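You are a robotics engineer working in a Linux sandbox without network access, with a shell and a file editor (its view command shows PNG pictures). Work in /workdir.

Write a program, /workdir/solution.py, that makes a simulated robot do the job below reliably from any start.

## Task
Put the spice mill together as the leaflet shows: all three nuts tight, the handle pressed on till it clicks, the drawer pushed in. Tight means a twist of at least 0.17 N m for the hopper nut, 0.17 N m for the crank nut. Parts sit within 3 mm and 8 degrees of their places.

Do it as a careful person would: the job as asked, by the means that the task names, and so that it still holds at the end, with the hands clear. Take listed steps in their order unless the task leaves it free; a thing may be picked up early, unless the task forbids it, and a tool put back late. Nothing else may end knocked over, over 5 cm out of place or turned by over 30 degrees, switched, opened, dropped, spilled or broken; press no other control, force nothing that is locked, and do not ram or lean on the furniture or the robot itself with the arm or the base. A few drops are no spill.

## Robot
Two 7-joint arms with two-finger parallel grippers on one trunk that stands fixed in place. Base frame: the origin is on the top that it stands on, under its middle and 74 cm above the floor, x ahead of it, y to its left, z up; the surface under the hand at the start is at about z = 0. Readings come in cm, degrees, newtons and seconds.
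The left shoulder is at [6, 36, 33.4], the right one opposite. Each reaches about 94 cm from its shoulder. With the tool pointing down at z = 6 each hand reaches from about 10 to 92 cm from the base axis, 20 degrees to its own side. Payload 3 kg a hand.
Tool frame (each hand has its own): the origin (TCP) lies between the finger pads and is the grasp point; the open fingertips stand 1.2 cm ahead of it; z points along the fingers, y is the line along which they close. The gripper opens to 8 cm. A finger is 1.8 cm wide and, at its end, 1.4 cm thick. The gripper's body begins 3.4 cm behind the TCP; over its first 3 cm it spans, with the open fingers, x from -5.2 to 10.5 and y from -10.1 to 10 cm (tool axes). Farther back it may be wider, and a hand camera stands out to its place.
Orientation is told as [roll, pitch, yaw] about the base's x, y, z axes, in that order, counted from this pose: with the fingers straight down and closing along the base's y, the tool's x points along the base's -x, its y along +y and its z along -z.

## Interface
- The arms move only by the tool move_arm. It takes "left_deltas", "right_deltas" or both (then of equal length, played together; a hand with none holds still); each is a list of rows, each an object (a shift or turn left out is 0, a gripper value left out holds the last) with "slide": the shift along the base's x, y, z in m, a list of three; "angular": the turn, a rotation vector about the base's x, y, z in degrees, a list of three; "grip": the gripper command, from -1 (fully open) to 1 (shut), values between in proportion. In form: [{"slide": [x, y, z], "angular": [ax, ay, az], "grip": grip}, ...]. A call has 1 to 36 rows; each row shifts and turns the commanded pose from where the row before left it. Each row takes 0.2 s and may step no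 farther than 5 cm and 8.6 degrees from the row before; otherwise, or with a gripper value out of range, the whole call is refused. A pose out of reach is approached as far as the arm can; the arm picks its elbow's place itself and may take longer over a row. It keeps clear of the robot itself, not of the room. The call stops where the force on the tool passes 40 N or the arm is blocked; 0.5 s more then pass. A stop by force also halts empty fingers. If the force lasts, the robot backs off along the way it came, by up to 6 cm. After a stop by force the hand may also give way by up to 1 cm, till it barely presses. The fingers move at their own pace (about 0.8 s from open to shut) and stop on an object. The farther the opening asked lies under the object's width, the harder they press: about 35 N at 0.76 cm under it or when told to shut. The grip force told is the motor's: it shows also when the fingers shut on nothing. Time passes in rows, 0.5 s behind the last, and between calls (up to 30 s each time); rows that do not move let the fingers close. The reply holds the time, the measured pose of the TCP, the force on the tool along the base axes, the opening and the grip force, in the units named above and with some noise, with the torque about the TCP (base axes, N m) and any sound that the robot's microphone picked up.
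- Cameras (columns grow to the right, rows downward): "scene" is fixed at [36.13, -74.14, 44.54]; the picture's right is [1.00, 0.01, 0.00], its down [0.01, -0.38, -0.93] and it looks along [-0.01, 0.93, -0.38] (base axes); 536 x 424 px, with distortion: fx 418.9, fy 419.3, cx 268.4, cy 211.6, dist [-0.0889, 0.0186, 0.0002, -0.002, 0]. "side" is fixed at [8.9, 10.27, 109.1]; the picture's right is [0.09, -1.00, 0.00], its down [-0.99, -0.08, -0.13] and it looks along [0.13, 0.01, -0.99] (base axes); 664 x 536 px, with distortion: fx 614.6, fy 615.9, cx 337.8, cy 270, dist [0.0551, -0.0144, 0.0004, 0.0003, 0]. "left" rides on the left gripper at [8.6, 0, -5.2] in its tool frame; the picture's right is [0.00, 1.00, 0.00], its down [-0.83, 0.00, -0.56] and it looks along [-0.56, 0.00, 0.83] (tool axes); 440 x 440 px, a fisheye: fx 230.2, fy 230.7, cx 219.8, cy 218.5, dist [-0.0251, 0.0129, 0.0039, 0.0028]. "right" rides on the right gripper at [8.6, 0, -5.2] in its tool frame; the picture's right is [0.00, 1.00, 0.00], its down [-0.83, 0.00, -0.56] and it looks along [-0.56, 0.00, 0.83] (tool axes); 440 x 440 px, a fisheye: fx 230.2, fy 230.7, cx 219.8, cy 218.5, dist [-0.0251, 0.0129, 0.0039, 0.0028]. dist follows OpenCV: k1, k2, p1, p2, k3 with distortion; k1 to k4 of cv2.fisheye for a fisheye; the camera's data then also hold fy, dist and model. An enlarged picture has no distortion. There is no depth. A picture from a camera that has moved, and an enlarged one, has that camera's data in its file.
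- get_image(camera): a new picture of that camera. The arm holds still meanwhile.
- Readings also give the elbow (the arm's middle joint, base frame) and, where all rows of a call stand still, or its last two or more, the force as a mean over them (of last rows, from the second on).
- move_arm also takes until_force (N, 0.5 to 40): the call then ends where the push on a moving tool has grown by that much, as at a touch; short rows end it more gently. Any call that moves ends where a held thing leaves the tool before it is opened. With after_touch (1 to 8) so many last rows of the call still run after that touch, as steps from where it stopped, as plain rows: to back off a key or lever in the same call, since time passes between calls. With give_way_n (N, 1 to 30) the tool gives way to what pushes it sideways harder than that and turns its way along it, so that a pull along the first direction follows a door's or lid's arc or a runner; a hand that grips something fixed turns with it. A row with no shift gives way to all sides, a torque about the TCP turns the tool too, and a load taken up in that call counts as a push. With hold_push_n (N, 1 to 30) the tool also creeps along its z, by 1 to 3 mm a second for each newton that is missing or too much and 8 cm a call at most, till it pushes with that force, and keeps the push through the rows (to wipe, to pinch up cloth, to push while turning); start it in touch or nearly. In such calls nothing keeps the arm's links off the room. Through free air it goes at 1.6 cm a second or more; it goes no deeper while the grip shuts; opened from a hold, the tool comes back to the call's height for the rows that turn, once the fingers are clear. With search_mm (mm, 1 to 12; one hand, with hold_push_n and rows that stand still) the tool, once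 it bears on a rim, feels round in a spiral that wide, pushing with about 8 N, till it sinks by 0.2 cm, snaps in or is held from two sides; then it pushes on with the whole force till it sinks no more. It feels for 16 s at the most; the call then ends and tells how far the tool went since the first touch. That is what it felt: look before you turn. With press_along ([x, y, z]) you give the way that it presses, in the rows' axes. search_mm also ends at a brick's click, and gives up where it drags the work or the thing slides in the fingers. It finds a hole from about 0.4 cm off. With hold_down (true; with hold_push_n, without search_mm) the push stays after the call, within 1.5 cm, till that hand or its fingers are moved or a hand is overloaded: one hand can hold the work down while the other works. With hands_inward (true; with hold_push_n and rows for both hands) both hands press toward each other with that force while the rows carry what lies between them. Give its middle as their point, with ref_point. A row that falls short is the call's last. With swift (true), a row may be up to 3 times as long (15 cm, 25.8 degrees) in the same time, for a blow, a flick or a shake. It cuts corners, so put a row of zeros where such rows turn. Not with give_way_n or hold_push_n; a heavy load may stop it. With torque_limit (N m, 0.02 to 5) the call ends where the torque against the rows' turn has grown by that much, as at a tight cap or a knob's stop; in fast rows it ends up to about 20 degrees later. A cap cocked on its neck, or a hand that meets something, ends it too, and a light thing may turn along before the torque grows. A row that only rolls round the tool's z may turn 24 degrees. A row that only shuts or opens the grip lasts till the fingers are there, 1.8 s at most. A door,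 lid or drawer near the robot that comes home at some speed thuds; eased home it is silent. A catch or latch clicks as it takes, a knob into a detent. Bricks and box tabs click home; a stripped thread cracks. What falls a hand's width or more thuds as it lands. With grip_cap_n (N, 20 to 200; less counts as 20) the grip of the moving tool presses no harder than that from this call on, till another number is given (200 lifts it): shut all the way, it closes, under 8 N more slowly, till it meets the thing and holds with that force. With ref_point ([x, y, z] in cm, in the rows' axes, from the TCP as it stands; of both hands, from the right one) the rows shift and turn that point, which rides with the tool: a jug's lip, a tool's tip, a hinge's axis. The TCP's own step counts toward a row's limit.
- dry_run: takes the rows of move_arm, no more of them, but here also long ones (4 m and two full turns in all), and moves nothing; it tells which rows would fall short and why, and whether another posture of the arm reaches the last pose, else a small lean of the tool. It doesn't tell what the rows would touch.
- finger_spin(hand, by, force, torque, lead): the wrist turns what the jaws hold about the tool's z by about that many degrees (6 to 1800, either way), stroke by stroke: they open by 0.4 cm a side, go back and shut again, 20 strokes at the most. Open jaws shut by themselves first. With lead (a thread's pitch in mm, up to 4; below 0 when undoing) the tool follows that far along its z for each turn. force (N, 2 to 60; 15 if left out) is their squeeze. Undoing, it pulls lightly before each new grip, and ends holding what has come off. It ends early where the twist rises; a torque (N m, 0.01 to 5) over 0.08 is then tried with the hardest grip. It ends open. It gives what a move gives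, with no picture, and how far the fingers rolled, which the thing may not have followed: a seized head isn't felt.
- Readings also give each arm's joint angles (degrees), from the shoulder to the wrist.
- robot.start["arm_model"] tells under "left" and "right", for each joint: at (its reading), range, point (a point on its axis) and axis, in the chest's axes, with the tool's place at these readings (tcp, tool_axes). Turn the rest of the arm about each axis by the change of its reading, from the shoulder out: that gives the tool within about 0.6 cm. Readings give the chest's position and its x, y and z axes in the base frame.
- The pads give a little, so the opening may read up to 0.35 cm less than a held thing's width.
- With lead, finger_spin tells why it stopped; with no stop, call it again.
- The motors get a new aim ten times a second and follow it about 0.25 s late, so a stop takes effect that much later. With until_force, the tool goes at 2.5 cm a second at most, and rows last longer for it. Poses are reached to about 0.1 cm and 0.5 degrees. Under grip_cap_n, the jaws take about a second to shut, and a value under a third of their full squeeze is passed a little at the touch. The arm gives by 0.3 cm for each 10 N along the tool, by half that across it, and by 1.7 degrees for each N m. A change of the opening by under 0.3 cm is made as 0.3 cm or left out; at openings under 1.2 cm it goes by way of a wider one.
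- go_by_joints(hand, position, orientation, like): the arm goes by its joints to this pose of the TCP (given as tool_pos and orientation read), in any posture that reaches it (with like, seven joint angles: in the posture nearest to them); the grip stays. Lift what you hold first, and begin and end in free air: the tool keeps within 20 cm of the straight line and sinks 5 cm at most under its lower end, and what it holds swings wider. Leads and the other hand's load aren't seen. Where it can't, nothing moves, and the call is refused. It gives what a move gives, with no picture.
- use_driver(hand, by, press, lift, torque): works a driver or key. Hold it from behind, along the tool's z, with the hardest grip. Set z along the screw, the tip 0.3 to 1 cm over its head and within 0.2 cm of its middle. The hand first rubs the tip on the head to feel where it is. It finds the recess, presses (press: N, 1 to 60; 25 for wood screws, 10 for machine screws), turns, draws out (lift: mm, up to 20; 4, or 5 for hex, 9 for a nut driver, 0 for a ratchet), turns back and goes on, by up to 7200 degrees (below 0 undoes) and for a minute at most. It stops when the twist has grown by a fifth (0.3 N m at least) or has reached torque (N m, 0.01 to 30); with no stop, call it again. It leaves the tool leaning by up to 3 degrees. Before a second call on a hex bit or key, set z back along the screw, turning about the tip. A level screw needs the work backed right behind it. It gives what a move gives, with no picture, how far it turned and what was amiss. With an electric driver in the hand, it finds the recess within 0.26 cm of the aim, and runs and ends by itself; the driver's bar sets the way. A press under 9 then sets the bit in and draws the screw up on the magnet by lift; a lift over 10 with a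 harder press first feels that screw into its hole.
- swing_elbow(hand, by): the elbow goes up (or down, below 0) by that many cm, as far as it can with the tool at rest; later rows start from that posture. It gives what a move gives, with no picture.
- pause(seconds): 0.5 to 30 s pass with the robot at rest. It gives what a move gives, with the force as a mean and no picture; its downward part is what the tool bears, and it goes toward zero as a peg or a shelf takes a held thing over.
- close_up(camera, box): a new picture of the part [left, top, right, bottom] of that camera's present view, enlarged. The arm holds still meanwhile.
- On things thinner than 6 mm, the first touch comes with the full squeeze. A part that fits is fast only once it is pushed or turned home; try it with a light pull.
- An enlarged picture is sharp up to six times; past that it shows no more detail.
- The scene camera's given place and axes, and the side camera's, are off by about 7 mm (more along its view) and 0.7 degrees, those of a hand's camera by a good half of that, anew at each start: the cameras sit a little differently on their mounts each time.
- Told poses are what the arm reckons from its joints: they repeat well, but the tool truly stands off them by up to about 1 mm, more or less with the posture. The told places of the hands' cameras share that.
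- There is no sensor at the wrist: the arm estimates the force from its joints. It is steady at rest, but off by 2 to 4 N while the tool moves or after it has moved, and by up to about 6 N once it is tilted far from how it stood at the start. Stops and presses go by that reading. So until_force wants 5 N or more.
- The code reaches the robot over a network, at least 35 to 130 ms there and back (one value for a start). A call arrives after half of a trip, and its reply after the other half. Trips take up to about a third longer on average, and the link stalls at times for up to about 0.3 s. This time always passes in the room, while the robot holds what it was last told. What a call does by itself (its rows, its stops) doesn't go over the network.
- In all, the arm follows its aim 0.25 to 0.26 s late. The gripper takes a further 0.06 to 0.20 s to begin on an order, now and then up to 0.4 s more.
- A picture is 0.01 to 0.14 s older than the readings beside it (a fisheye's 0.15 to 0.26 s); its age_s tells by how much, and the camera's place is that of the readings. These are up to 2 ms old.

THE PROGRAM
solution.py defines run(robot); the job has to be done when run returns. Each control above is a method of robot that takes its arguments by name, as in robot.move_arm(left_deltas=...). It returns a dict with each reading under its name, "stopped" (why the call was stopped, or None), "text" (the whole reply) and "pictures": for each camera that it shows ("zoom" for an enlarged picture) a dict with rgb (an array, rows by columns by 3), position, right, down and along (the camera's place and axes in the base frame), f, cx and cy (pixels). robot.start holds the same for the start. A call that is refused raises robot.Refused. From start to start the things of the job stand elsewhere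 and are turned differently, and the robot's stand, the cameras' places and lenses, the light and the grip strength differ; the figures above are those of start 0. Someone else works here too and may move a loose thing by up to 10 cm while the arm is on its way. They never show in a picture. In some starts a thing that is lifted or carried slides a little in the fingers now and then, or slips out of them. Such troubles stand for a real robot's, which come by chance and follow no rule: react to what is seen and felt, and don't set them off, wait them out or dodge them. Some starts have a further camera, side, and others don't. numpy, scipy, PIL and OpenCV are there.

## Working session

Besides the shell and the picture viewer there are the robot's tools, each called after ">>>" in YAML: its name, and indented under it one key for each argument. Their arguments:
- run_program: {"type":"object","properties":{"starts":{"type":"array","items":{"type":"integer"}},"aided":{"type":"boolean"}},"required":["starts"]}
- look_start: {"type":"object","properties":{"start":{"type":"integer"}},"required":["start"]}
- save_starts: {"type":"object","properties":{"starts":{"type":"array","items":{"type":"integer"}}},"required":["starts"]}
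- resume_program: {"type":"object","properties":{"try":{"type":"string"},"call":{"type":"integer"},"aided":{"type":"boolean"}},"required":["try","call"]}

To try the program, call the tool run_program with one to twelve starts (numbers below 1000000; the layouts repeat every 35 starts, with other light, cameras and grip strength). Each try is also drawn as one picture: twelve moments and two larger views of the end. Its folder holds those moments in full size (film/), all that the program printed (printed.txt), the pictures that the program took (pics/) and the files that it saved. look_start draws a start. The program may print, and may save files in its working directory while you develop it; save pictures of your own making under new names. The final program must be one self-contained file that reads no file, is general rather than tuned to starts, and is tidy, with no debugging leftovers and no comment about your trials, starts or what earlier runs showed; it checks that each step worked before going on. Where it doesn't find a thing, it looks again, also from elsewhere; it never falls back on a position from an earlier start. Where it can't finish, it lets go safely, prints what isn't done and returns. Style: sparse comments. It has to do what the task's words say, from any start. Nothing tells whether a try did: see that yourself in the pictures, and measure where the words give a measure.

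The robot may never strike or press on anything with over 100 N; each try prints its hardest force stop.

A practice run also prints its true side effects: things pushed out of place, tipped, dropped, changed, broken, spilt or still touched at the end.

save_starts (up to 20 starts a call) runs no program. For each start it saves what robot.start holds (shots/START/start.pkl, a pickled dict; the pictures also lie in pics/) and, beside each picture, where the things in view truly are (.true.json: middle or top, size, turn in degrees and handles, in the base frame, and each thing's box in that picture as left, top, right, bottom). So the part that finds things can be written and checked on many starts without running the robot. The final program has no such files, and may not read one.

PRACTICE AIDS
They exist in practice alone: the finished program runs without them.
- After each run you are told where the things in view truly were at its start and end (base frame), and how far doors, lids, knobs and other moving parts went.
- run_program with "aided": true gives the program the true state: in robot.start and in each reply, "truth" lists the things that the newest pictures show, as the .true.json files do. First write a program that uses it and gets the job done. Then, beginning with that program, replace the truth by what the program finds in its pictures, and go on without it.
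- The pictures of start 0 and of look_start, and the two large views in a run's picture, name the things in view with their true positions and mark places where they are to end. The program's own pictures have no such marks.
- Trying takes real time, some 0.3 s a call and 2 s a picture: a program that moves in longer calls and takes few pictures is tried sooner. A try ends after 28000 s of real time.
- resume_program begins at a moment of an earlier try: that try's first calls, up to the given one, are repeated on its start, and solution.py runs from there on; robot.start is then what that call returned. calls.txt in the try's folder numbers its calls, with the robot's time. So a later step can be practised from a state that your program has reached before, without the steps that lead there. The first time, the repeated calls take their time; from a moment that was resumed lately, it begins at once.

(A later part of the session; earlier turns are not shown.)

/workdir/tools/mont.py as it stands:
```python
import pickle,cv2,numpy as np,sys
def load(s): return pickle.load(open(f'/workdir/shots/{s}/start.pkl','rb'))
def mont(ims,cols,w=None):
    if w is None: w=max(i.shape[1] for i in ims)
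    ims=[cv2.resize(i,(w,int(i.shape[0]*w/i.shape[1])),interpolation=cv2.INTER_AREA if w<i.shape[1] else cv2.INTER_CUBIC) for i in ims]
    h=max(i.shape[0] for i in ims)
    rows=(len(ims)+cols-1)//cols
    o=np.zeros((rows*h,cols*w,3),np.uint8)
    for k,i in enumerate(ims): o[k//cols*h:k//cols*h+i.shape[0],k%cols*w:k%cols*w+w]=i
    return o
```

```bash
cd /workdir; cat src/c_eye.py
```

```text
# ---------------------------------------------------------------- pictures and model fitting

class View:
    """A picture with its camera; mount corrects the camera's told place."""

    def __init__(self, picture, mount=np.eye(4)):
        self.rgb = picture['rgb']
        axes = Rotation.from_matrix(np.c_[picture['right'], picture['down'], picture['along']]).as_matrix()
        self.told, self.mount = frame(picture['position'], axes), mount
        self.focal = np.array([picture['f'], picture.get('fy', picture['f'])])
        self.centre = np.array([picture['cx'], picture['cy']])
        self.lens, self.dist = picture.get('model'), picture.get('dist')
        self.size = np.array(self.rgb.shape[1::-1])
        self.slopes = {}

    @property
    def pose(self):
        return self.told @ self.mount

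    def pixels(self, local):
        xy, z = local[..., :2], local[..., 2:]
        if self.lens == 'fisheye':
            r = norm(xy)[..., None] + 1e-9
            t = np.arctan2(r, z)
            xy = xy / r * t * np.polyval([*self.dist[::-1], 1], t * t)
        else:
            xy = xy / np.maximum(z, 1e-3)
            if self.dist is not None:
                xy = xy * np.polyval([self.dist[1], self.dist[0], 1], np.minimum(norm(xy)[..., None] ** 2, 2))
        return xy * self.focal + self.centre

    def project(self, points):
        return self.pixels(apply(inv(self.pose), points))

    def inside(self, uv, border=3):
        return ((uv > border) & (uv < self.size - 1 - border)).all(-1)

    def slope(self, blur):
        """Colour gradients along the columns and the rows."""
        if blur not in self.slopes:
            image = cv2.GaussianBlur(np.log(self.rgb.astype(np.float32) + 25), (0, 0), blur)
            self.slopes[blur] = [cv2.Sobel(image, cv2.CV_32F, *d, scale=blur * 2.5 / 8) for d in ((1, 0), (0, 1))]
        return self.slopes[blur]

    def ridges(self, spread):
        """Edge strength for eight directions, shrunk so that a pixel is about this spread; and its scale."""
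        shrink = 2 ** int(np.clip(np.log2(spread / 1.2), 0, 3))
        if ('ridges', shrink) not in self.slopes:
            gx, gy = self.slope(1.0 if shrink < 4 else 2.0)
            xx, xy, yy = ((a * b).mean(2) for a, b in ((gx, gx), (gx, gy), (gy, gy)))
            layers = []
            for a in np.arange(8) * np.pi / 8:
                across = np.maximum(xx * np.cos(a) ** 2 + xy * np.sin(2 * a) + yy * np.sin(a) ** 2, 0)
                layer = saturate(np.sqrt(across), 2 * np.sqrt(np.maximum(xx + yy - across, 0))).astype(np.float32)
                layer = cv2.dilate(layer, np.ones((shrink | 1, shrink | 1), np.uint8))[::shrink, ::shrink]
                layers.append(np.pad(cv2.GaussianBlur(layer, (0, 0), 0.8), 1))
            self.slopes['ridges', shrink] = np.array(layers)
        return self.slopes['ridges', shrink], shrink

    def contrast(self, uv, normal, blur):
        """Step in log brightness across and along lines through these pixels."""
        gx, gy = (sample(g, uv) for g in self.slope(blur))
        nx, ny = normal[..., :1], normal[..., 1:]
        return norm(gx * nx + gy * ny) / 3 ** 0.5, norm(gy * nx - gx * ny) / 3 ** 0.5


def sample(image, uv):
    flat = uv.reshape(-1, 2).astype(np.float32)
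    padded = np.r_[flat, np.zeros((-len(flat) % 1024, 2), np.float32)].reshape(-1, 1024, 2)
    values = cv2.remap(image, padded, None, cv2.INTER_LINEAR)
    return values.reshape(-1, *image.shape[2:])[:len(flat)].reshape(uv.shape[:-1] + image.shape[2:])


def saturate(across, along, level=0.06):
    square = np.maximum(across - 0.7 * along, 0) ** 2
    return square / (square + level ** 2)


class Mesh:
    """Surfaces, each stretched over closed loops with equally many points, and loops marked on them."""

    def __init__(self, *surfaces, marks=()):
        triangles, edges, normals = [], [], []
        for loop in marks:
            edges.append(np.stack([loop, np.roll(loop, -1, 0)], 1))
            normals.append(np.tile([X, Y], (len(loop), 1, 1)))
        for loops in surfaces:
            a = np.array(loops, float)
            b = np.roll(a, -1, 1)
            n = np.cross(b[1:] - a[:-1], a[1:] - b[:-1])
            n = np.where(norm(n)[..., None] > 1e-9, unit(n), np.nan)
            triangles += [np.stack(t, 2).reshape(-1, 3, 3) for t in ((a[:-1], b[:-1], b[1:]), (a[:-1], b[1:], a[1:]))]
            for ends, sides in (((a[1:-1], b[1:-1]), (n[:-1], n[1:])), ((a[:-1], a[1:]), (np.roll(n, 1, 1), n))):
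                edges.append(np.stack(ends, 2).reshape(-1, 2, 3))
                normals.append(np.stack(sides, 2).reshape(-1, 2, 3))
        triangles, edges, normals = map(np.concatenate, (triangles, edges, normals))
        self.triangles = triangles[norm(np.cross(*(triangles[:, 1:] - triangles[:, :1]).transpose(1, 0, 2))) > 1e-6]
        bend = (normals[:, 0] * normals[:, 1]).sum(-1)
        keep = (bend < 0.9999) & (norm(edges[:, 1] - edges[:, 0]) > 1e-4)
        self.edges, self.normals, self.sharp = edges[keep], normals[keep], bend[keep] < 0.55
        self.points = np.unique(self.triangles.reshape(-1, 3).round(2), axis=0)

    def joined(self, other, T):
        both = copy.copy(self)
        for name in ('triangles', 'edges', 'points'):
            setattr(both, name, np.r_[getattr(self, name), apply(T, getattr(other, name))])
        both.normals, both.sharp = np.r_[self.normals, other.normals @ T[:3, :3].T], np.r_[self.sharp, other.sharp]
        return both

    def hides(self, eye, points):
        corners = (self.triangles - eye).transpose(0, 2, 1)
        corners = corners[np.abs(np.linalg.det(corners)) > 1e-6]
        rays = (points - eye).astype(np.float32)
        a, b, c = (rays @ row.T for row in np.linalg.inv(corners).astype(np.float32).transpose(1, 0, 2))
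        return ((np.minimum(np.minimum(a, b), c) > -1e-4) & (a + b + c > 1 + 0.08 / norm(rays)[:, None])).any(1)

    def outline(self, eye):
        """The creases and the contour edges as seen from eye."""
        facing = np.einsum('eij,ej->ei', self.normals, self.edges.mean(1) - eye)
        return self.edges[self.sharp | (facing.prod(1) < 0)]


def traced(view, mesh, T, screens=(), count=300):
    """Points and tangents on the outline that shows in this view, less what the screens (mesh, pose) hide."""
    eye = view.pose[:3, 3]
    edges = mesh.outline(apply(inv(T), eye))
    run = edges[:, 1] - edges[:, 0]
    seen = norm(np.cross(run, unit(edges.mean(1) - apply(inv(T), eye)))) + 1e-6
    end = np.cumsum(seen)
    s = (np.arange(10 * count) + 0.5) * end[-1] / (10 * count)
    i = np.searchsorted(end, s)
    points, tangents = edges[i, 1] - run[i] * ((end[i] - s) / seen[i])[:, None], unit(run[i])
    keep = np.flatnonzero(view.inside(view.project(apply(T, points))))
    keep = keep[::len(keep) // (2 * count) + 1]
    for screen, S in ((mesh, T), *screens):
        keep = keep[~screen.hides(apply(inv(S), eye), apply(inv(S) @ T, points[keep]))]
    return points[keep], tangents[keep]


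def drawn(view, T, points, tangents):
    uv = view.project(apply(T, points))
    run = unit(view.project(apply(T, points + 0.01 * tangents)) - uv)
    return uv, run[:, ::-1] * (1, -1)


def matched(view, uv, normal, reach):
    """Offset to the likeliest edge on each normal, and its weight."""
    blur = 1.0 if reach < 5 else 2.0
    t = np.arange(-int(2.5 * reach / blur) - 2, int(2.5 * reach / blur) + 3) * blur
    across, along = view.contrast(uv[:, None] + t[:, None] * normal[:, None], normal[:, None], blur)
    peak = (across[:, 1:-1] >= across[:, 2:]) & (across[:, 1:-1] > across[:, :-2])
    worth = (saturate(across, along) * (1 + np.minimum(across, 0.5)) * np.exp(-t * t / 2 / reach ** 2))[:, 1:-1] * peak
    rows, i = np.arange(len(uv)), worth.argmax(1)
    a, b, c = (across[rows, i + k] for k in range(3))
    return t[i + 1] + blur * np.clip((a - c) / (2 * (a - 2 * b + c) - 1e-9), -0.5, 0.5), worth[rows, i]


def nudge(x):
    return frame(x[:3], turn(x[3:]))


def fit(views, mesh, pose_of, spread, reach=0.4, screens=(), count=300, mount_of=None, start=None):
    """Finds the parameters, each with this spread about zero, that lay the mesh on the views' edges.

    pose_of(x, view) gives the mesh's pose; returns x and the share of the outline that is seen.
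    """
    spread = np.array(spread, float)
    x = np.zeros(len(spread)) if start is None else np.array(start, float)

    def pose(x, view):
        if mount_of:
            view.mount = mount_of(x)
        return pose_of(x, view)

    for stage, share in enumerate((1, 0.7, 0.5, 0.35, 0.25, 0.15, 0.1, 0.05, 0.0, 0.0, 0.0)):
        if stage in (0, 4, 8):
            lines = [traced(v, mesh, pose(x, v), screens(v) if callable(screens) else screens, count) for v in views]
        H, g, found = np.diag(spread ** -2.0), -x / spread ** 2, [np.zeros(20)]
        for view, (points, tangents) in zip(views, lines):
            if len(points) < 5:
                continue
            T = pose(x, view)
            uv, normal = drawn(view, T, points, tangents)
            pixels = max(1.3, share * reach * view.focal[0] / norm(apply(T, points[0]) - view.pose[:3, 3]))
            offset, weight = matched(view, uv, normal, pixels)
            J = np.stack([((view.project(apply(pose(x + d, view), points)) - uv) * normal).sum(1) / 1e-3
                          for d in 1e-3 * np.eye(len(x))], 1)
            found.append(np.minimum(weight, 1))
            weight = weight * 60 / count / pixels ** 2
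            H, g = H + J.T @ (J * weight[:, None]), g + J.T @ (weight * offset)
        x = x + np.linalg.solve(H, g)
    for view in views:
        pose(x, view)
    return x, np.concatenate(found).mean()


def grid(reach, step, axes=(X, Y)):
    steps = np.arange(-int(reach / step), int(reach / step) + 1) * step
    shifts = np.array(list(itertools.product(steps, repeat=len(axes)))) @ np.array(axes)
    return shifts[norm(shifts) <= reach + 1e-6]


def search(view, mesh, poses, shifts, step, screens=(), keep=1):
    """The poses, each tried with all these shifts, whose outlines best meet the view's edges, as (score, pose)."""
    eye, found = view.pose, []
    layers, shrink = view.ridges(step * view.focal[0] / norm(poses[0][:3, 3] - eye[:3, 3]))
    for T in poses:
        points, tangents = traced(view, mesh, T, screens, 90)
        if len(points) < 10:
            continue
        normal = drawn(view, T, points, tangents)[1]
        way = np.round(np.arctan2(normal[:, 1], normal[:, 0]) * 8 / np.pi).astype(int) % 8
        local = apply(inv(eye) @ T, points).astype(np.float32) + (shifts @ eye[:3, :3]).astype(np.float32)[:, None]
        cells = np.clip(view.pixels(local) / shrink + 1.5, 0, np.array(layers.shape[:0:-1]) - 1).astype(int)
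        score = layers[way, cells[..., 1], cells[..., 0]].sum(1) / (len(points) + 5)
        for _ in range(keep):
            best = score.argmax()
            found.append((score[best], shifted(T, shifts[best])))
            score = np.where(norm(shifts - shifts[best]) > 2.1 * step, score, 0)
    return sorted(found, key=lambda item: -item[0])[:keep]


def refine(views, mesh, T, spread, reach=0.3, screens=(), axes=np.eye(3), pivot=(0, 0, 0)):
    """Fits a pose near T; spread is that of the shifts along and the turns about these axes."""
    centre = apply(T, pivot)

    def pose_of(x, _=None):
        R = turn(axes @ x[3:])
        return frame(centre + axes @ x[:3] + R @ (T[:3, 3] - centre), R @ T[:3, :3])

    x, score = fit(views, mesh, pose_of, np.maximum(spread, 1e-3), reach, screens)
    return score, pose_of(x)


def lifted(outline, z):
    return np.c_[outline, np.full(len(outline), z)]


def circle(radius, x=0.0, count=36):
    a = np.linspace(0, 2 * np.pi, count, endpoint=False)
    return np.c_[x + radius * np.cos(a), radius * np.sin(a)]


def oblong(hx, hy, rounding=0.0, x=0.0, y=0.0):
    arc = np.linspace(0, 90, 6) if rounding else np.array([45.0])
    a = np.radians(np.concatenate([arc + 90 * k for k in range(4)]))
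    corner = np.repeat([(1, 1), (-1, 1), (-1, -1), (1, -1)], len(arc), 0) * (hx - rounding, hy - rounding)
    return corner + rounding * np.c_[np.cos(a), np.sin(a)] + (x, y)


def polygon(angles, sides):
    """Where rays at these angles meet a convex outline given by its sides (heading, distance)."""
    a, (normal, distance) = np.radians(angles), np.array(sides, float).T
    r = 1 / (np.cos(a[:, None] - np.radians(normal)) / distance).max(1)
    return np.c_[r * np.cos(a), r * np.sin(a)]


def regular(angles, count, distance):
    return polygon(angles, [(360 / count * k, distance) for k in range(count)])


def stack(*layers):
    return [lifted(outline, z) for outline, z in layers]


def prism(outline, low, high):
    middle = 0 * outline + outline.mean(0)
    return stack((middle, low), (outline, low), (outline, high), (middle, high))


def lathe(*profile, x=0.0, count=36):
    return stack(*[(circle(r, x, count), z) for r, z in profile])
```

```bash
cd /workdir; cat src/d_parts.py src/e_robot.py tools/dbg.py tools/build.py tools/x_cal.py
```

```text
# ---------------------------------------------------------------- the parts
# Each part's frame has its origin on its axis, level with its foot. Fronts face -y.

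CASE_TOP, BEARING, STUD_X, STUD_TOP, FRONT, SILL = 8.5, 6.3, 7.2, 10.5, -5.47, 1.0


def on_front(half_width, low, high):
    return apply(at(0, FRONT, roll=90), lifted(oblong(half_width, (high - low) / 2, y=(high + low) / 2), 0))


def case_mesh():
    corner = heading((8.66, -FRONT))
    angles = np.sort(np.r_[0:360:10, corner, 180 - corner, 180 + corner, 360 - corner])
    body = polygon(angles, [(0, 8.66), (90, -FRONT), (180, 8.66), (270, -FRONT)])
    pocket, bore = regular(angles, 6, 2.14), 1.7 * unit(body)
    wood = stack((0.9 * body, SILL), (body, SILL), (body, CASE_TOP), (pocket * 1.05, CASE_TOP),
                 (pocket, CASE_TOP - 0.1), (pocket, 6.8), (bore, 6.8), (bore, 5.5))
    studs = [lathe((0.3, CASE_TOP), (0.3, STUD_TOP - 0.1), (0.22, STUD_TOP), (0, STUD_TOP), x=x, count=16)
             for x in (STUD_X, -STUD_X)]
    return Mesh(prism(oblong(9.46, 6.56, 0.3), 0.2, SILL), wood, prism(oblong(2.5, 0.81), 5.6, BEARING), *studs,
                marks=[lifted(circle(0.48), BEARING), lifted(pocket, CASE_TOP - 0.1),
                       on_front(4.28, SILL, 4.5), on_front(4.0, 4.95, 6.55)])


def hopper_mesh():
    quarter = np.array([(8.7, 0.84), (8.62, 1.13), (8.42, 1.38), (8.16, 1.53), (2.9, 2.85)])
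    half = np.r_[quarter, quarter[::-1] * (-1, 1)]
    holes = [lifted(circle(0.36, x, 16), 0.47) for x in (STUD_X, -STUD_X)]
    bowl = lathe((2.85, 0.47), (2.76, 0.47), (3.6, 4.5), (3.3, 4.5), (2.46, 0.47))
    return Mesh(prism(np.r_[half, -half], 0, 0.47), bowl,
                marks=[lifted(oblong(3.18, 0.9), 4.5), lifted(circle(0.55), 4.5), *holes])


def spindle_mesh():
    return Mesh(lathe((0, 0), (0.25, 0), (0.33, 0.1), (0.33, 0.95), (1.3, 0.95), (1.3, 1.62), (0.665, 3.58),
                      (0.5, 3.58), (0.5, 8.9), (0, 8.9), count=24),
                prism(oblong(0.354, 0.354), 8.9, 9.68),
                lathe((0.293, 9.68), (0.293, 10.7), (0.21, 10.78), (0, 10.78), count=16))


def ring_mesh():
    flats = regular(np.arange(0, 360, 10), 6, 2.1)
    return Mesh(stack((0.9 * flats, 0), (flats, 0), (flats, 2.4), (circle(1.65), 2.4), (circle(1.28), 1.2),
                      (circle(1.45), 0), (0.9 * flats, 0)), marks=[lifted(circle(1.28), 1.2)])


def crank_mesh():
    hub, tip = oblong(4.63, 0.89, 0.42, 3.59), oblong(4.63, 0.89, 0.7, 3.59)
    return Mesh(prism(np.r_[tip[:6], hub[6:18], tip[18:]], 0, 0.78),
                lathe((0.4, 0.78), (0.4, 2.28), (0.3, 2.38), (0, 2.38), x=STUD_X, count=16),
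                marks=[lifted(oblong(0.385, 0.385), 0.78)])


def drawer_mesh():
    outer, inner = oblong(4.17, 4.7, 0.25, y=4.7), oblong(3.85, 4.38, 0.05, y=4.7)
    middle = 0 * outer + (0, 4.7)
    knob = lathe((0.45, 0), (0.45, 0.8), (0.87, 1.18), (0.87, 1.98), (0, 1.98), count=24)
    return Mesh(stack((middle, 0), (outer, 0), (outer, 3.25), (inner, 3.25), (inner, 0.4), (middle, 0.4)),
                prism(oblong(4.78, 0.37, y=-0.5), 0, 3.75), apply(at(0, -0.87, 1.92, roll=90), knob))


def washer(radius, hole, height, bevel):
    return Mesh(lathe((0.9, 0), (radius - bevel, 0), (radius, bevel), (radius, height - bevel),
                      (radius - bevel, height), (hole, height), (hole, 0), (0.9, 0)))


def post(radius, low, high, x=0.0, y=0.0):
    return block(at(x, y, (low + high) / 2), (radius, radius, (high - low) / 2), radius)


def slab(hx, hy, low, high, x=0.0, y=0.0):
    return block(at(x, y, (low + high) / 2), (hx, hy, (high - low) / 2))


class Kind:
    """A part's shape: a mesh to see it by, blocks to avoid, spheres to carry, and the turn that maps it on itself."""

    def __init__(self, name, mesh, blocks, spheres=(), period=360):
        self.name, self.mesh, self.blocks, self.period = name, mesh, blocks, period
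        self.spheres = np.array(spheres, float).reshape(-1, 4)
        self.middle = (mesh.points.min(0) + mesh.points.max(0)) / 2
        self.radius = norm(mesh.points - self.middle).max()


CASE = Kind('case', case_mesh(),
            [slab(9.5, 6.6, 0, SILL), slab(8.7, 5.5, 0, CASE_TOP), post(0.3, 8, STUD_TOP, STUD_X),
             post(0.3, 8, STUD_TOP, -STUD_X)],
            [(x, y, 4.2, 4.2) for x in (-6, -2, 2, 6) for y in (-3, 3)])
HOLDER = Kind('holder', Mesh(prism(oblong(3, 3), 0, 1.8)), [slab(3, 3, 0, 1.8)], period=90)
SPINDLE = Kind('spindle', spindle_mesh(), [post(1.3, 1, 3), post(0.5, 0, 9), post(0.35, 9, 10.8)],
               [(0, 0, 1.5, 1.5)] + bead((0, 0, 4), (0, 0, 10), 0.7, 4), 90)
RING = Kind('burr ring', ring_mesh(), [post(2.4, 0, 2.4)], [(*p, 1.2, 1.2) for p in circle(1.3, count=6)], 60)
HOPPER = Kind('hopper', hopper_mesh(), [slab(8.7, 1.9, 0, 0.5), slab(5.5, 2.8, 0, 0.5), post(3.6, 0, 4.5)],
              [(0, 0, 3.3, 3.3)] + [(x, y, 1, 1) for x in (-7.8, -5.5, 5.5, 7.8) for y in (-1, 1)], 180)
NUT = Kind('hopper nut', washer(1.22, 0.32, 1.3, 0.07), [post(1.25, 0, 1.3)], [(0, 0, 1.2, 1.2)], 0)
COLLAR = Kind('collar', washer(1.2, 0.535, 1.1, 0.06), [post(1.2, 0, 1.1)], [(0, 0, 1.2, 1.2)], 0)
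CRANK = Kind('crank', crank_mesh(), [slab(4.65, 0.9, 0, 0.8, 3.6), post(0.4, 0, 2.4, STUD_X)],
             bead((-0.2, 0, 0.9), (7.4, 0, 0.9), 0.9, 6))
CAP = Kind('crank nut', Mesh(lathe((0, 1.4), (0.32, 1.4), (0.32, 0), (1.25, 0), (1.25, 1.24), (1.11, 1.68),
                                   (0.65, 1.9), (0, 2.0)), marks=[lifted(circle(1.11), 1.68)]),
           [post(1.25, 0, 2)], [(0, 0, 1.25, 1.25)], 0)
HANDLE = Kind('handle', Mesh(lathe((0, 1.7), (0.41, 1.7), (0.41, 0), (0.96, 0), (1.21, 0.8), (1.315, 1.9),
                                   (1.3, 3.0), (0.77, 3.5), (0, 3.52))),
              [post(1.3, 0, 3.5)], [(0, 0, 1.2, 1.15), (0, 0, 2.3, 1.25)], 0)
DRAWER = Kind('drawer', drawer_mesh(),
              [slab(4.2, 4.7, 0, 3.3, y=4.7), slab(4.8, 0.45, 0, 3.8, y=-0.45), slab(0.9, 1, 1, 2.8, y=-1.9)],
              [(x, y, 1.8, 1.8) for x in (-3, 0, 3) for y in (0.5, 3, 5.5, 8)])
LEAFLET = Kind('leaflet', Mesh(apply(at(roll=54.5), prism(oblong(21, 16.2, y=16.2), -0.3, 0))),
               [block(at(roll=54.5) @ at(0, 16.2, -1), (21.5, 16.6, 1.4)), slab(15, 5, 0, 12, y=15),
                slab(150, 5, 0, 150, y=27)])

SEATS = {SPINDLE: at(z=BEARING - 0.95), RING: at(z=6.8), HOPPER: at(z=CASE_TOP), COLLAR: at(z=13.0),
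         CRANK: at(z=14.25), CAP: at(z=15.03), HANDLE: at(STUD_X, 0, 15.03), DRAWER: at(0, FRONT, SILL)}


class Part:
    def __init__(self, kind, pose=None):
        self.kind, self.pose, self.seat = kind, pose, None

    @property
    def middle(self):
        return apply(self.pose, self.kind.middle)

    @property
    def points(self):
        return apply(self.pose, self.kind.mesh.points)


def gripper_mesh(width):
    fingers = [prism(oblong(hx, hy, y=side * (width / 2 + y)), low, high) for side in (-1, 1)
               for hx, hy, y, low, high in ((1.0, 0.8, 0.72, -0.9, 1.25), (1.15, 1.3, 1.45, -4, -0.9))]
    return Mesh(*fingers, prism(oblong(2.1, 10.2), -9, -3.3))


# ---------------------------------------------------------------- the robot

CAMERA = frame((8.6, 0, -5.2), unit(np.array([[0, 1, 0], [-0.827, 0, -0.562], [-0.562, 0, 0.827]])).T)


def opening(width):
    return float(np.clip(1 - width / 4, -1, 1))


class Hand:
    def __init__(self, cell, name):
        start = cell.robot.start
        self.cell, self.name = cell, name
        self.arm = Kinematics(start['arm_model'][name], np.array(start['chest position']))
        self.mount = np.eye(4)
        self.held, self.grasp = None, None

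    def read(self, what):
        return np.array(self.cell.state[f'{self.name}_{what}'], float)

    @property
    def other(self):
        return next(hand for hand in self.cell.hands if hand is not self)

    @property
    def q(self):
        return self.read('joint angles')

    @property
    def width(self):
        return float(self.read('width'))

    @property
    def pose(self):
        roll, pitch, yaw = self.read('orientation')
        return at(*self.read('tool_pos'), yaw, pitch, roll) @ DOWN

    def riders(self, width=None, held=None, grasp=None):
        spheres = finger_spheres(self.width if width is None else width)
        held, grasp = (self.held, self.grasp) if held is None else (held, grasp)
        if held is not None:
            spheres = np.r_[spheres, np.c_[apply(grasp, held.kind.spheres[:, :3]), held.kind.spheres[:, 3]]]
        return spheres

    def room(self, width=None, without=(), held=None, grasp=None, other_q=None):
        other = self.other
        centres, radii = other.arm.spheres(other.q if other_q is None else other_q, other.riders())
        return Room(self.arm, self.riders(width, held, grasp), self.cell.blocks(without), self.cell.stand,
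                    (centres[0], radii))

    def rows(self, T, step=3.0, swing=7.0):
        now = self.pose
        shift, swivel = T[:3, 3] - now[:3, 3], turn_between(now, T)
        count = int(max(norm(shift) / step, norm(swivel) / swing)) + 1
        return [{'slide': list(shift / count / 100), 'angular': list(swivel / count)}] * count

    def play(self, rows, **options):
        for i in range(0, len(rows), 36):
            reply = self.cell.call('move_arm', **{f'{self.name}_deltas': rows[i:i + 36]}, **options)
            if reply['stopped']:
                break
        return reply

    def line(self, T, step=3.0, swing=7.0, **options):
        return self.play(self.rows(T, step, swing), **options)

    def grip(self, width, **options):
        return self.play([{'grip': opening(width)}], **options)

    def hop(self, q, T=None):
        T = self.arm.tool(q) if T is None else T
        angles = Rotation.from_matrix((T @ DOWN)[:3, :3]).as_euler('xyz', degrees=True)
        reply = self.cell.call('go_by_joints', hand=self.name, position=T[:3, 3].tolist(),
                               orientation=angles.tolist(), like=q.tolist())
        if reply['stopped']:
            raise Failed(f"the {self.name} arm was stopped: {reply['stopped']}")

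    def travel(self, goal, T=None, without=()):
        """Goes to these joint angles round whatever is in the way."""
        last = self.q
        for point in self.room(without=without).path(last, goal):
            count = int(np.abs(point - last)[:6].max() / 60) + 1
            for q in np.linspace(last, point, count + 1)[1:]:
                self.hop(q, T if np.allclose(q, goal) else None)
            last = point

    def picture(self):
        return View(self.cell.call('get_image', camera=self.name)['pictures'][self.name], self.mount)

    def zoom(self, points, margin=1.0):
        """An enlarged picture that holds these points."""
        wide = self.cell.lenses[self.name]
        local = apply(inv(self.pose @ CAMERA @ self.mount), points)
        uv = wide.pixels(local)
        half = np.ptp(uv, axis=0).max() / 2 + margin * wide.focal[0] / norm(local).min()
        half = int(np.clip(half, wide.size[0] / 12, wide.size[0] * 0.33))
        middle = np.clip((uv.min(0) + uv.max(0)) / 2, half, wide.size - half).astype(int)
        box = [*(middle - half).tolist(), *(middle + half).tolist()]
        return View(self.cell.call('close_up', camera=self.name, box=box)['pictures']['zoom'], self.mount)


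class Cell:
    """The robot and what it knows of the table."""

    def __init__(self, robot):
        self.robot, self.state = robot, robot.start
        self.hands = [Hand(self, name) for name in HANDS]
        self.stand = stand_blocks([hand.arm.shoulder for hand in self.hands])
        self.lenses = {name: View(picture) for name, picture in robot.start['pictures'].items()}
        self.parts = {}

    def call(self, control, **arguments):
        reply = getattr(self.robot, control)(**arguments)
        if 'left_tool_pos' in reply:
            self.state = reply
        dbg_call(self, control, arguments, reply)  #D
        return reply

    def blocks(self, without=()):
        held = [hand.held for hand in self.hands]
        return [(part.pose @ T, half, rounding) for part in self.parts.values()
                if part.pose is not None and part not in without and part not in held
                for T, half, rounding in part.kind.blocks]


# ---- debugging (not in the final build)
import pickle, time
np.set_printoptions(suppress=True,linewidth=200)
DBG=dict(n=0,cell=None,save=True)
def fmt(T): return f"{T[:3,3].round(2)} ypr{Rotation.from_matrix(T[:3,:3]).as_euler('ZYX',degrees=True).round(1)}"
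def log(*a):
    c=DBG['cell']; print(f"[{c.state['time_s'] if c else 0:.0f}s #{getattr(c,'ncalls',0)}]",*a,flush=True)
def overlay(v,items,screens=(),scale=1.0):
    g=np.clip(np.log(.5)/np.log(np.clip(np.median(v.rgb)/255,.05,.9)),.55,1.2)
    im=cv2.resize((255*(v.rgb[:,:,::-1]/255.)**g).astype(np.uint8),None,fx=scale,fy=scale,interpolation=cv2.INTER_CUBIC)
    for (mesh,T),col in zip(items,itertools.cycle([(255,255,0),(255,0,255),(0,255,0)])):
        p,_=traced(v,mesh,T,screens,130)
        for u in (v.project(apply(T,p))+.5)*scale-.5: cv2.circle(im,tuple((u*16).round().astype(int)),12,col,-1,cv2.LINE_AA,4)
    return im
def dbg(name,v,items=(),screens=(),**more):
    if not DBG['save']: return
    DBG['n']+=1; name=f"d{DBG['n']:03d}_{name.replace(' ','_')}"
    cv2.imwrite(name+'.png',overlay(v,items,screens))
    d=dict(rgb=v.rgb,told=v.told,mount=v.mount,focal=v.focal,centre=v.centre,lens=v.lens,dist=v.dist,poses=[T for _,T in items],**more)
    pickle.dump(d,open(name+'.pkl','wb'))
def mkview(d,mount=None):
    T=d['told']; return View(dict(rgb=d['rgb'],position=T[:3,3],right=T[:3,0],down=T[:3,1],along=T[:3,2],f=d['focal'][0],fy=d['focal'][1],cx=d['centre'][0],cy=d['centre'][1],model=d.get('lens'),dist=d.get('dist')),d.get('mount',np.eye(4)) if mount is None else mount)
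def brief(r,h):
    t=[l for l in r['text'].splitlines() if not l.startswith(('left','right','chest','time_s'))]
    return f"pos{r[h+'_tool_pos']} o{r[h+'_orientation']} F{r[h+'_force']} M{r[h+'_moment']} w{r[h+'_width']} g{r[h+'_grip_force']} stop={r['stopped']} {t}"
TRUE={'spice mill case':(CASE,at()),'mill hopper':(HOPPER,at()),'burr spindle':(SPINDLE,at(z=.8)),'spindle holder':(HOLDER,at()),'burr ring':(RING,at()),'spindle collar':(COLLAR,at()),'hopper nut':(NUT,at()),'crank nut':(CAP,at()),'crank handle':(HANDLE,at(-1.75,0,1.4,pitch=94)),'mill crank':(CRANK,at(-3.58)),'mill drawer':(DRAWER,at(0,-3.25)),'mill leaflet':(LEAFLET,at(0,-9.6))}
def true_parts(things):
    P={}
    for t in things:
        k,o=TRUE[t['name']]; n=k.name if k.name not in P else k.name+' 2'
        P[n]=Part(k,at(*t['centre'][:2],0,t['yaw'])@o)
    if 'holder' not in P and 'spindle' in P: P['holder']=Part(HOLDER,P['spindle'].pose@at(z=-.8))
    return P
def dbg_call(cell,control,arguments,reply):
    DBG['cell']=cell; cell.ncalls=getattr(cell,'ncalls',0)+1
    if 'left_tool_pos' in reply:
        t=[l for l in reply['text'].splitlines() if not l.startswith(('left','right','chest','time_s'))]
        if t or reply['stopped']: log(control,'says',t,reply['stopped'])
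import sys,glob,re
final='--final' in sys.argv
extra=[a for a in sys.argv[1:] if not a.startswith('--')]
def source(final=False,extra=()):
    s=''.join(open(f).read() for f in sorted(glob.glob('/workdir/src/*.py')))
    if final: s=''.join(l for l in s.splitlines(True) if not l.rstrip().endswith('#D'))
    else: s+=open('/workdir/tools/dbg.py').read()+''.join(open(f).read() for f in extra)
    return s.rstrip()+'\n'
if __name__=='__main__':
    s=source(final,extra); compile(s,'solution.py','exec'); open('/workdir/solution.py','w').write(s); print(len(s.splitlines()),'lines')
def run(robot):
    c=Cell(robot)
    th=robot.start['truth']; th=th['things'] if isinstance(th,dict) else th
    c.parts=true_parts(th); case=c.parts['case']
    L,R=c.hands
    def park(h):
        T=at(38,48 if h is L else -48,42)@DOWN
        h.travel(h.room().follow([T])[1][0])
    park(L); park(R); data=[]
    for h in (L,R):
        T=at(*case.pose[:2,3],21)@DOWN
        q=h.room().follow([T])[1][0]; h.travel(q,T); q=h.q
        def shot(tag):
            c.call('pause',seconds=.5)
            for k,pts,m in ((0,case.points,1),(1,apply(case.pose,[(0,0,7.5)]),2.8)):
                v=h.zoom(pts,m); dbg(h.name+tag,v,[(CASE.mesh,case.pose)],tool=h.pose,hand=h.name,q=h.q)
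            log(h.name,tag,brief(c.state,h.name),h.q)
        for a in (-165,-105,-45,15,75):
            q2=q.copy(); q2[6]=a; h.hop(q2); shot('j')
        h.hop(q); shot('0')
        for d in ((6,0,0),(0,6,0),(-4,0,0),(0,-6,0),(0,0,10),(0,0,-5)):
            h.line(shifted(T,d)); shot('t')
        h.line(T)
        for i in range(4):
            h.line(shifted(T,(0.03,0.05,0))); log('corr',(h.pose[:3,3]-T[:3,3]).round(2))
        for i in range(4):
            h.play([{'slide':[0,0,0]}]); log('still',(h.pose[:3,3]-T[:3,3]).round(2))
        for i in range(6):
            h.play([{'slide':[0.0002,0,0]}]); log('creep',(h.pose[:3,3]-T[:3,3]).round(2))
        for w in (8,2.5,0):
            h.grip(w); log(brief(c.state,h.name)); v=h.zoom(apply(h.pose,[(0,w/2+1,0),(0,-w/2-1,0)]),2); dbg('fing',v,[(gripper_mesh(h.width),h.pose)],tool=h.pose,hand=h.name,w=h.width)
        h.grip(8)
        park(h)
    # push the case
    h=R; h.grip(0); P=case.pose
    A=P@at(0,-9,5)@DOWN; 
    for yaw in (0,180):
        T0,T1=P@at(-14,0,5,yaw+90)@DOWN,P@at(-3,0,5,yaw+90)@DOWN
        T0,T1=P@at(-14,0,6.5,yaw)@DOWN,P@at(-2,0,6.5,yaw)@DOWN
        r=h.room().follow([shifted(T0,10*Z),T0])
        if r: break
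    h.travel(r[1][0]); h.line(T0)
    for i in range(6): h.line(blend(T0,T1,(i+1)/6),step=.5); log(brief(c.state,h.name))
    h.line(T0); h.line(shifted(T0,12*Z))
```

View /workdir/start0/pics/000_side.png

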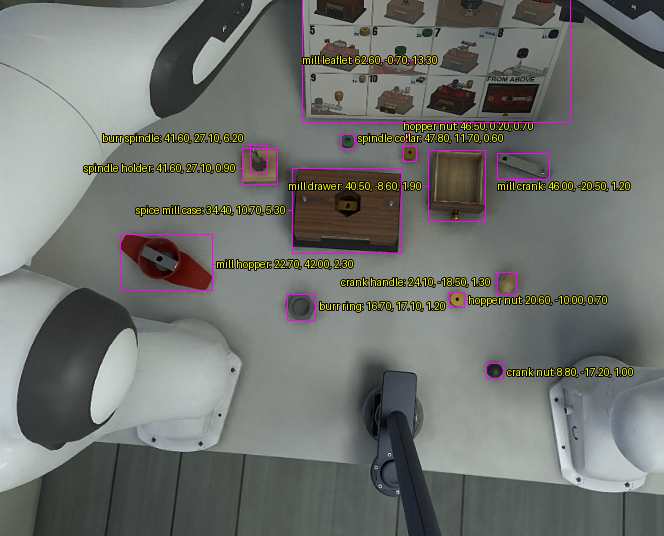

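```bash
cd /workdir; cat tools/map.py tools/m.py; ls v runs runs/008_start6 | head -120; python3 - <<E
import json
t=json.load(open('truth_all.json'))
print(type(t)); k=list(t)[0] if isinstance(t,dict) else 0
print(json.dumps(t[k])[:2500])
E
```

```text
import json,cv2,numpy as np,sys
sys.path.insert(0,'tools')
from mont import *
T=json.load(open('truth_all.json'))
col={'burr ring':(90,90,90),'burr spindle':(0,0,0),'crank handle':(80,160,230),'crank nut':(0,0,0),'hopper nut':(0,190,220),'mill crank':(180,130,90),'mill drawer':(60,130,190),'mill hopper':(0,0,220),'mill leaflet':(200,200,200),'spice mill case':(30,50,120),'spindle collar':(0,160,0),'spindle holder':(100,190,240)}
S=2.3
def px(p): return (int((72-p[1])*S),int((78-p[0])*S))
ims=[]
for s in range(35):
    im=np.full((int(86*S),int(144*S),3),255,np.uint8)
    for y in (36,-36): cv2.circle(im,px((6,y)),int(8*S),(120,120,120),-1); cv2.circle(im,px((6,y)),int(26*S),(220,220,220),1)
    cv2.circle(im,px((0,0)),int(5*S),(120,120,120),-1)
    for t in sorted(T[str(s)],key=lambda t:-t['size'][0]):
        a=np.radians(t['yaw']); ex=np.array([np.cos(a),np.sin(a)]); ey=np.array([-ex[1],ex[0]]); c=np.array(t['centre'][:2]); sx,sy=t['size'][:2]
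        cv2.fillPoly(im,[np.array([px(c+ex*i*sx/2+ey*j*sy/2) for i,j in((1,1),(1,-1),(-1,-1),(-1,1))])],col[t['name']])
        if t['name'] in('spice mill case','mill drawer'): cv2.line(im,px(c),px(c-ey*(sy/2+(12 if 'case' in t['name'] else 0))),(255,0,255),2)
    cv2.putText(im,str(s),(3,18),0,0.6,(0,0,255),2); cv2.rectangle(im,(0,0),im.shape[1::-1],(0,0,0),1)
    ims.append(im)
cv2.imwrite('v/map.png',mont(ims,6))
for n in col:
    d=[]
    for s in T:
        for t in T[s]:
            if t['name']==n:
                c=np.array(t['centre'][:2]); d.append((np.hypot(*(c-[6,36])),np.hypot(*(c-[6,-36]))))
    d=np.array(d); print(n,'near',np.sort(d.min(1))[:6].round(0),'max',d.min(1).max().round(),'L',d[:,0].min().round(),d[:,0].max().round(),'R',d[:,1].min().round(),d[:,1].max().round())
import sys,glob,os
sys.path.insert(0,'/workdir/tools')
from mont import *
# usage: m.py dir cols width gamma names...
d,cols,w,g=sys.argv[1],int(sys.argv[2]),int(sys.argv[3]),float(sys.argv[4])
ims=[]
for n in sys.argv[5:]:
    for f in sorted(glob.glob(f'{d}/{n}.png')):
        im=(255*(cv2.imread(f)/255.)**g).astype(np.uint8)
        im=cv2.resize(im,(w,int(im.shape[0]*w/im.shape[1])),interpolation=cv2.INTER_AREA if w<im.shape[1] else cv2.INTER_CUBIC)
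        cv2.putText(im,f.replace(d,'')[:-4][-28:],(3,14),0,0.45,(0,255,255),1); ims.append(im)
cv2.imwrite('/workdir/v/m.png',mont(ims,cols,w))
runs:
003_start0
004_start0
005_start0
006_start0
007_start21
007_start28
008_start18
008_start33
008_start6

runs/008_start6:
calls.txt
d001_leftj.pkl
d001_leftj.png
d002_leftj.pkl
d002_leftj.png
d003_leftj.pkl
d003_leftj.png
d004_leftj.pkl
d004_leftj.png
d005_leftj.pkl
d005_leftj.png
d006_leftj.pkl
d006_leftj.png
d007_leftj.pkl
d007_leftj.png
d008_leftj.pkl
d008_leftj.png
d009_leftj.pkl
d009_leftj.png
d010_leftj.pkl
d010_leftj.png
d011_left0.pkl
d011_left0.png
d012_left0.pkl
d012_left0.png
d013_leftt.pkl
d013_leftt.png
d014_leftt.pkl
d014_leftt.png
d015_leftt.pkl
d015_leftt.png
d016_leftt.pkl
d016_leftt.png
d017_leftt.pkl
d017_leftt.png
d018_leftt.pkl
d018_leftt.png
d019_leftt.pkl
d019_leftt.png
d020_leftt.pkl
d020_leftt.png
d021_leftt.pkl
d021_leftt.png
d022_leftt.pkl
d022_leftt.png
d023_leftt.pkl
d023_leftt.png
d024_leftt.pkl
d024_leftt.png
d025_fing.pkl
d025_fing.png
d026_fing.pkl
d026_fing.png
d027_fing.pkl
d027_fing.png
d028_rightj.pkl
d028_rightj.png
d029_rightj.pkl
d029_rightj.png
d030_rightj.pkl
d030_rightj.png
d031_rightj.pkl
d031_rightj.png
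d032_rightj.pkl
d032_rightj.png
d033_rightj.pkl
d033_rightj.png
d034_rightj.pkl
d034_rightj.png
d035_rightj.pkl
d035_rightj.png
d036_rightj.pkl
d036_rightj.png
d037_rightj.pkl
d037_rightj.png
d038_right0.pkl
d038_right0.png
d039_right0.pkl
d039_right0.png
d040_rightt.pkl
d040_rightt.png
d041_rightt.pkl
d041_rightt.png
d042_rightt.pkl
d042_rightt.png
d043_rightt.pkl
d043_rightt.png
d044_rightt.pkl
d044_rightt.png
d045_rightt.pkl
d045_rightt.png
d046_rightt.pkl
d046_rightt.png
d047_rightt.pkl
d047_rightt.png
d048_rightt.pkl
d048_rightt.png
d049_rightt.pkl
d049_rightt.png
d050_rightt.pkl
d050_rightt.png
d051_rightt.pkl
d051_rightt.png
d052_fing.pkl
d052_fing.png
d053_fing.pkl
d053_fing.png
d054_fing.pkl
<class 'dict'>
[{"name": "burr ring", "centre": [16.7, 17.1, 1.2], "size": [4.2, 4.8, 2.4], "yaw": -110.0, "tilt": 0, "foot_top_z": [0.0, 2.4]}, {"name": "burr spindle", "centre": [41.6, 27.1, 6.2], "size": [2.6, 2.6, 10.8], "yaw": -83.0, "tilt": 0, "foot_top_z": [0.8, 11.6]}, {"name": "crank handle", "centre": [24.1, -18.5, 1.3], "size": [2.6, 2.6, 3.5], "yaw": 155.0, "tilt": 94, "foot_top_z": [-0.1, 2.7]}, {"name": "crank nut", "centre": [8.8, -17.2, 1.0], "size": [2.5, 2.5, 2.0], "yaw": -4.0, "tilt": 0, "foot_top_z": [0.0, 2.0]}, {"name": "hopper nut", "centre": [20.6, -10.0, 0.7], "size": [2.5, 2.5, 1.3], "yaw": -23.0, "tilt": 0, "foot_top_z": [0.0, 1.3]}, {"name": "hopper nut", "centre": [46.5, 0.2, 0.7], "size": [2.5, 2.5, 1.3], "yaw": -53.0, "tilt": 0, "foot_top_z": [0.0, 1.3]}, {"name": "mill crank", "centre": [46.0, -20.5, 1.2], "size": [9.2, 1.8, 2.4], "yaw": -106.0, "tilt": 0, "foot_top_z": [0.0, 2.4]}, {"name": "mill drawer", "centre": [40.5, -8.6, 1.9], "size": [9.6, 12.3, 3.8], "yaw": -89.0, "tilt": 0, "foot_top_z": [0.0, 3.9]}, {"name": "mill hopper", "centre":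 [22.7, 42.0, 2.3], "size": [17.4, 7.2, 4.5], "yaw": 69.0, "tilt": 0, "foot_top_z": [0.0, 4.5]}, {"name": "mill leaflet", "centre": [62.6, -0.7, 13.3], "size": [42.0, 19.3, 26.5], "yaw": -86.0, "tilt": 0, "foot_top_z": [0.0, 26.5]}, {"name": "spice mill case", "centre": [34.4, 10.7, 5.3], "size": [19.0, 13.2, 10.5], "yaw": -88.0, "tilt": 0, "foot_top_z": [0.0, 10.5]}, {"name": "spindle collar", "centre": [47.8, 11.7, 0.6], "size": [2.4, 2.4, 1.1], "yaw": -104.0, "tilt": 0, "foot_top_z": [0.0, 1.1]}, {"name": "spindle holder", "centre": [41.6, 27.1, 0.9], "size": [6.0, 6.0, 1.8], "yaw": -83.0, "tilt": 0, "foot_top_z": [0.0, 1.8]}]
```

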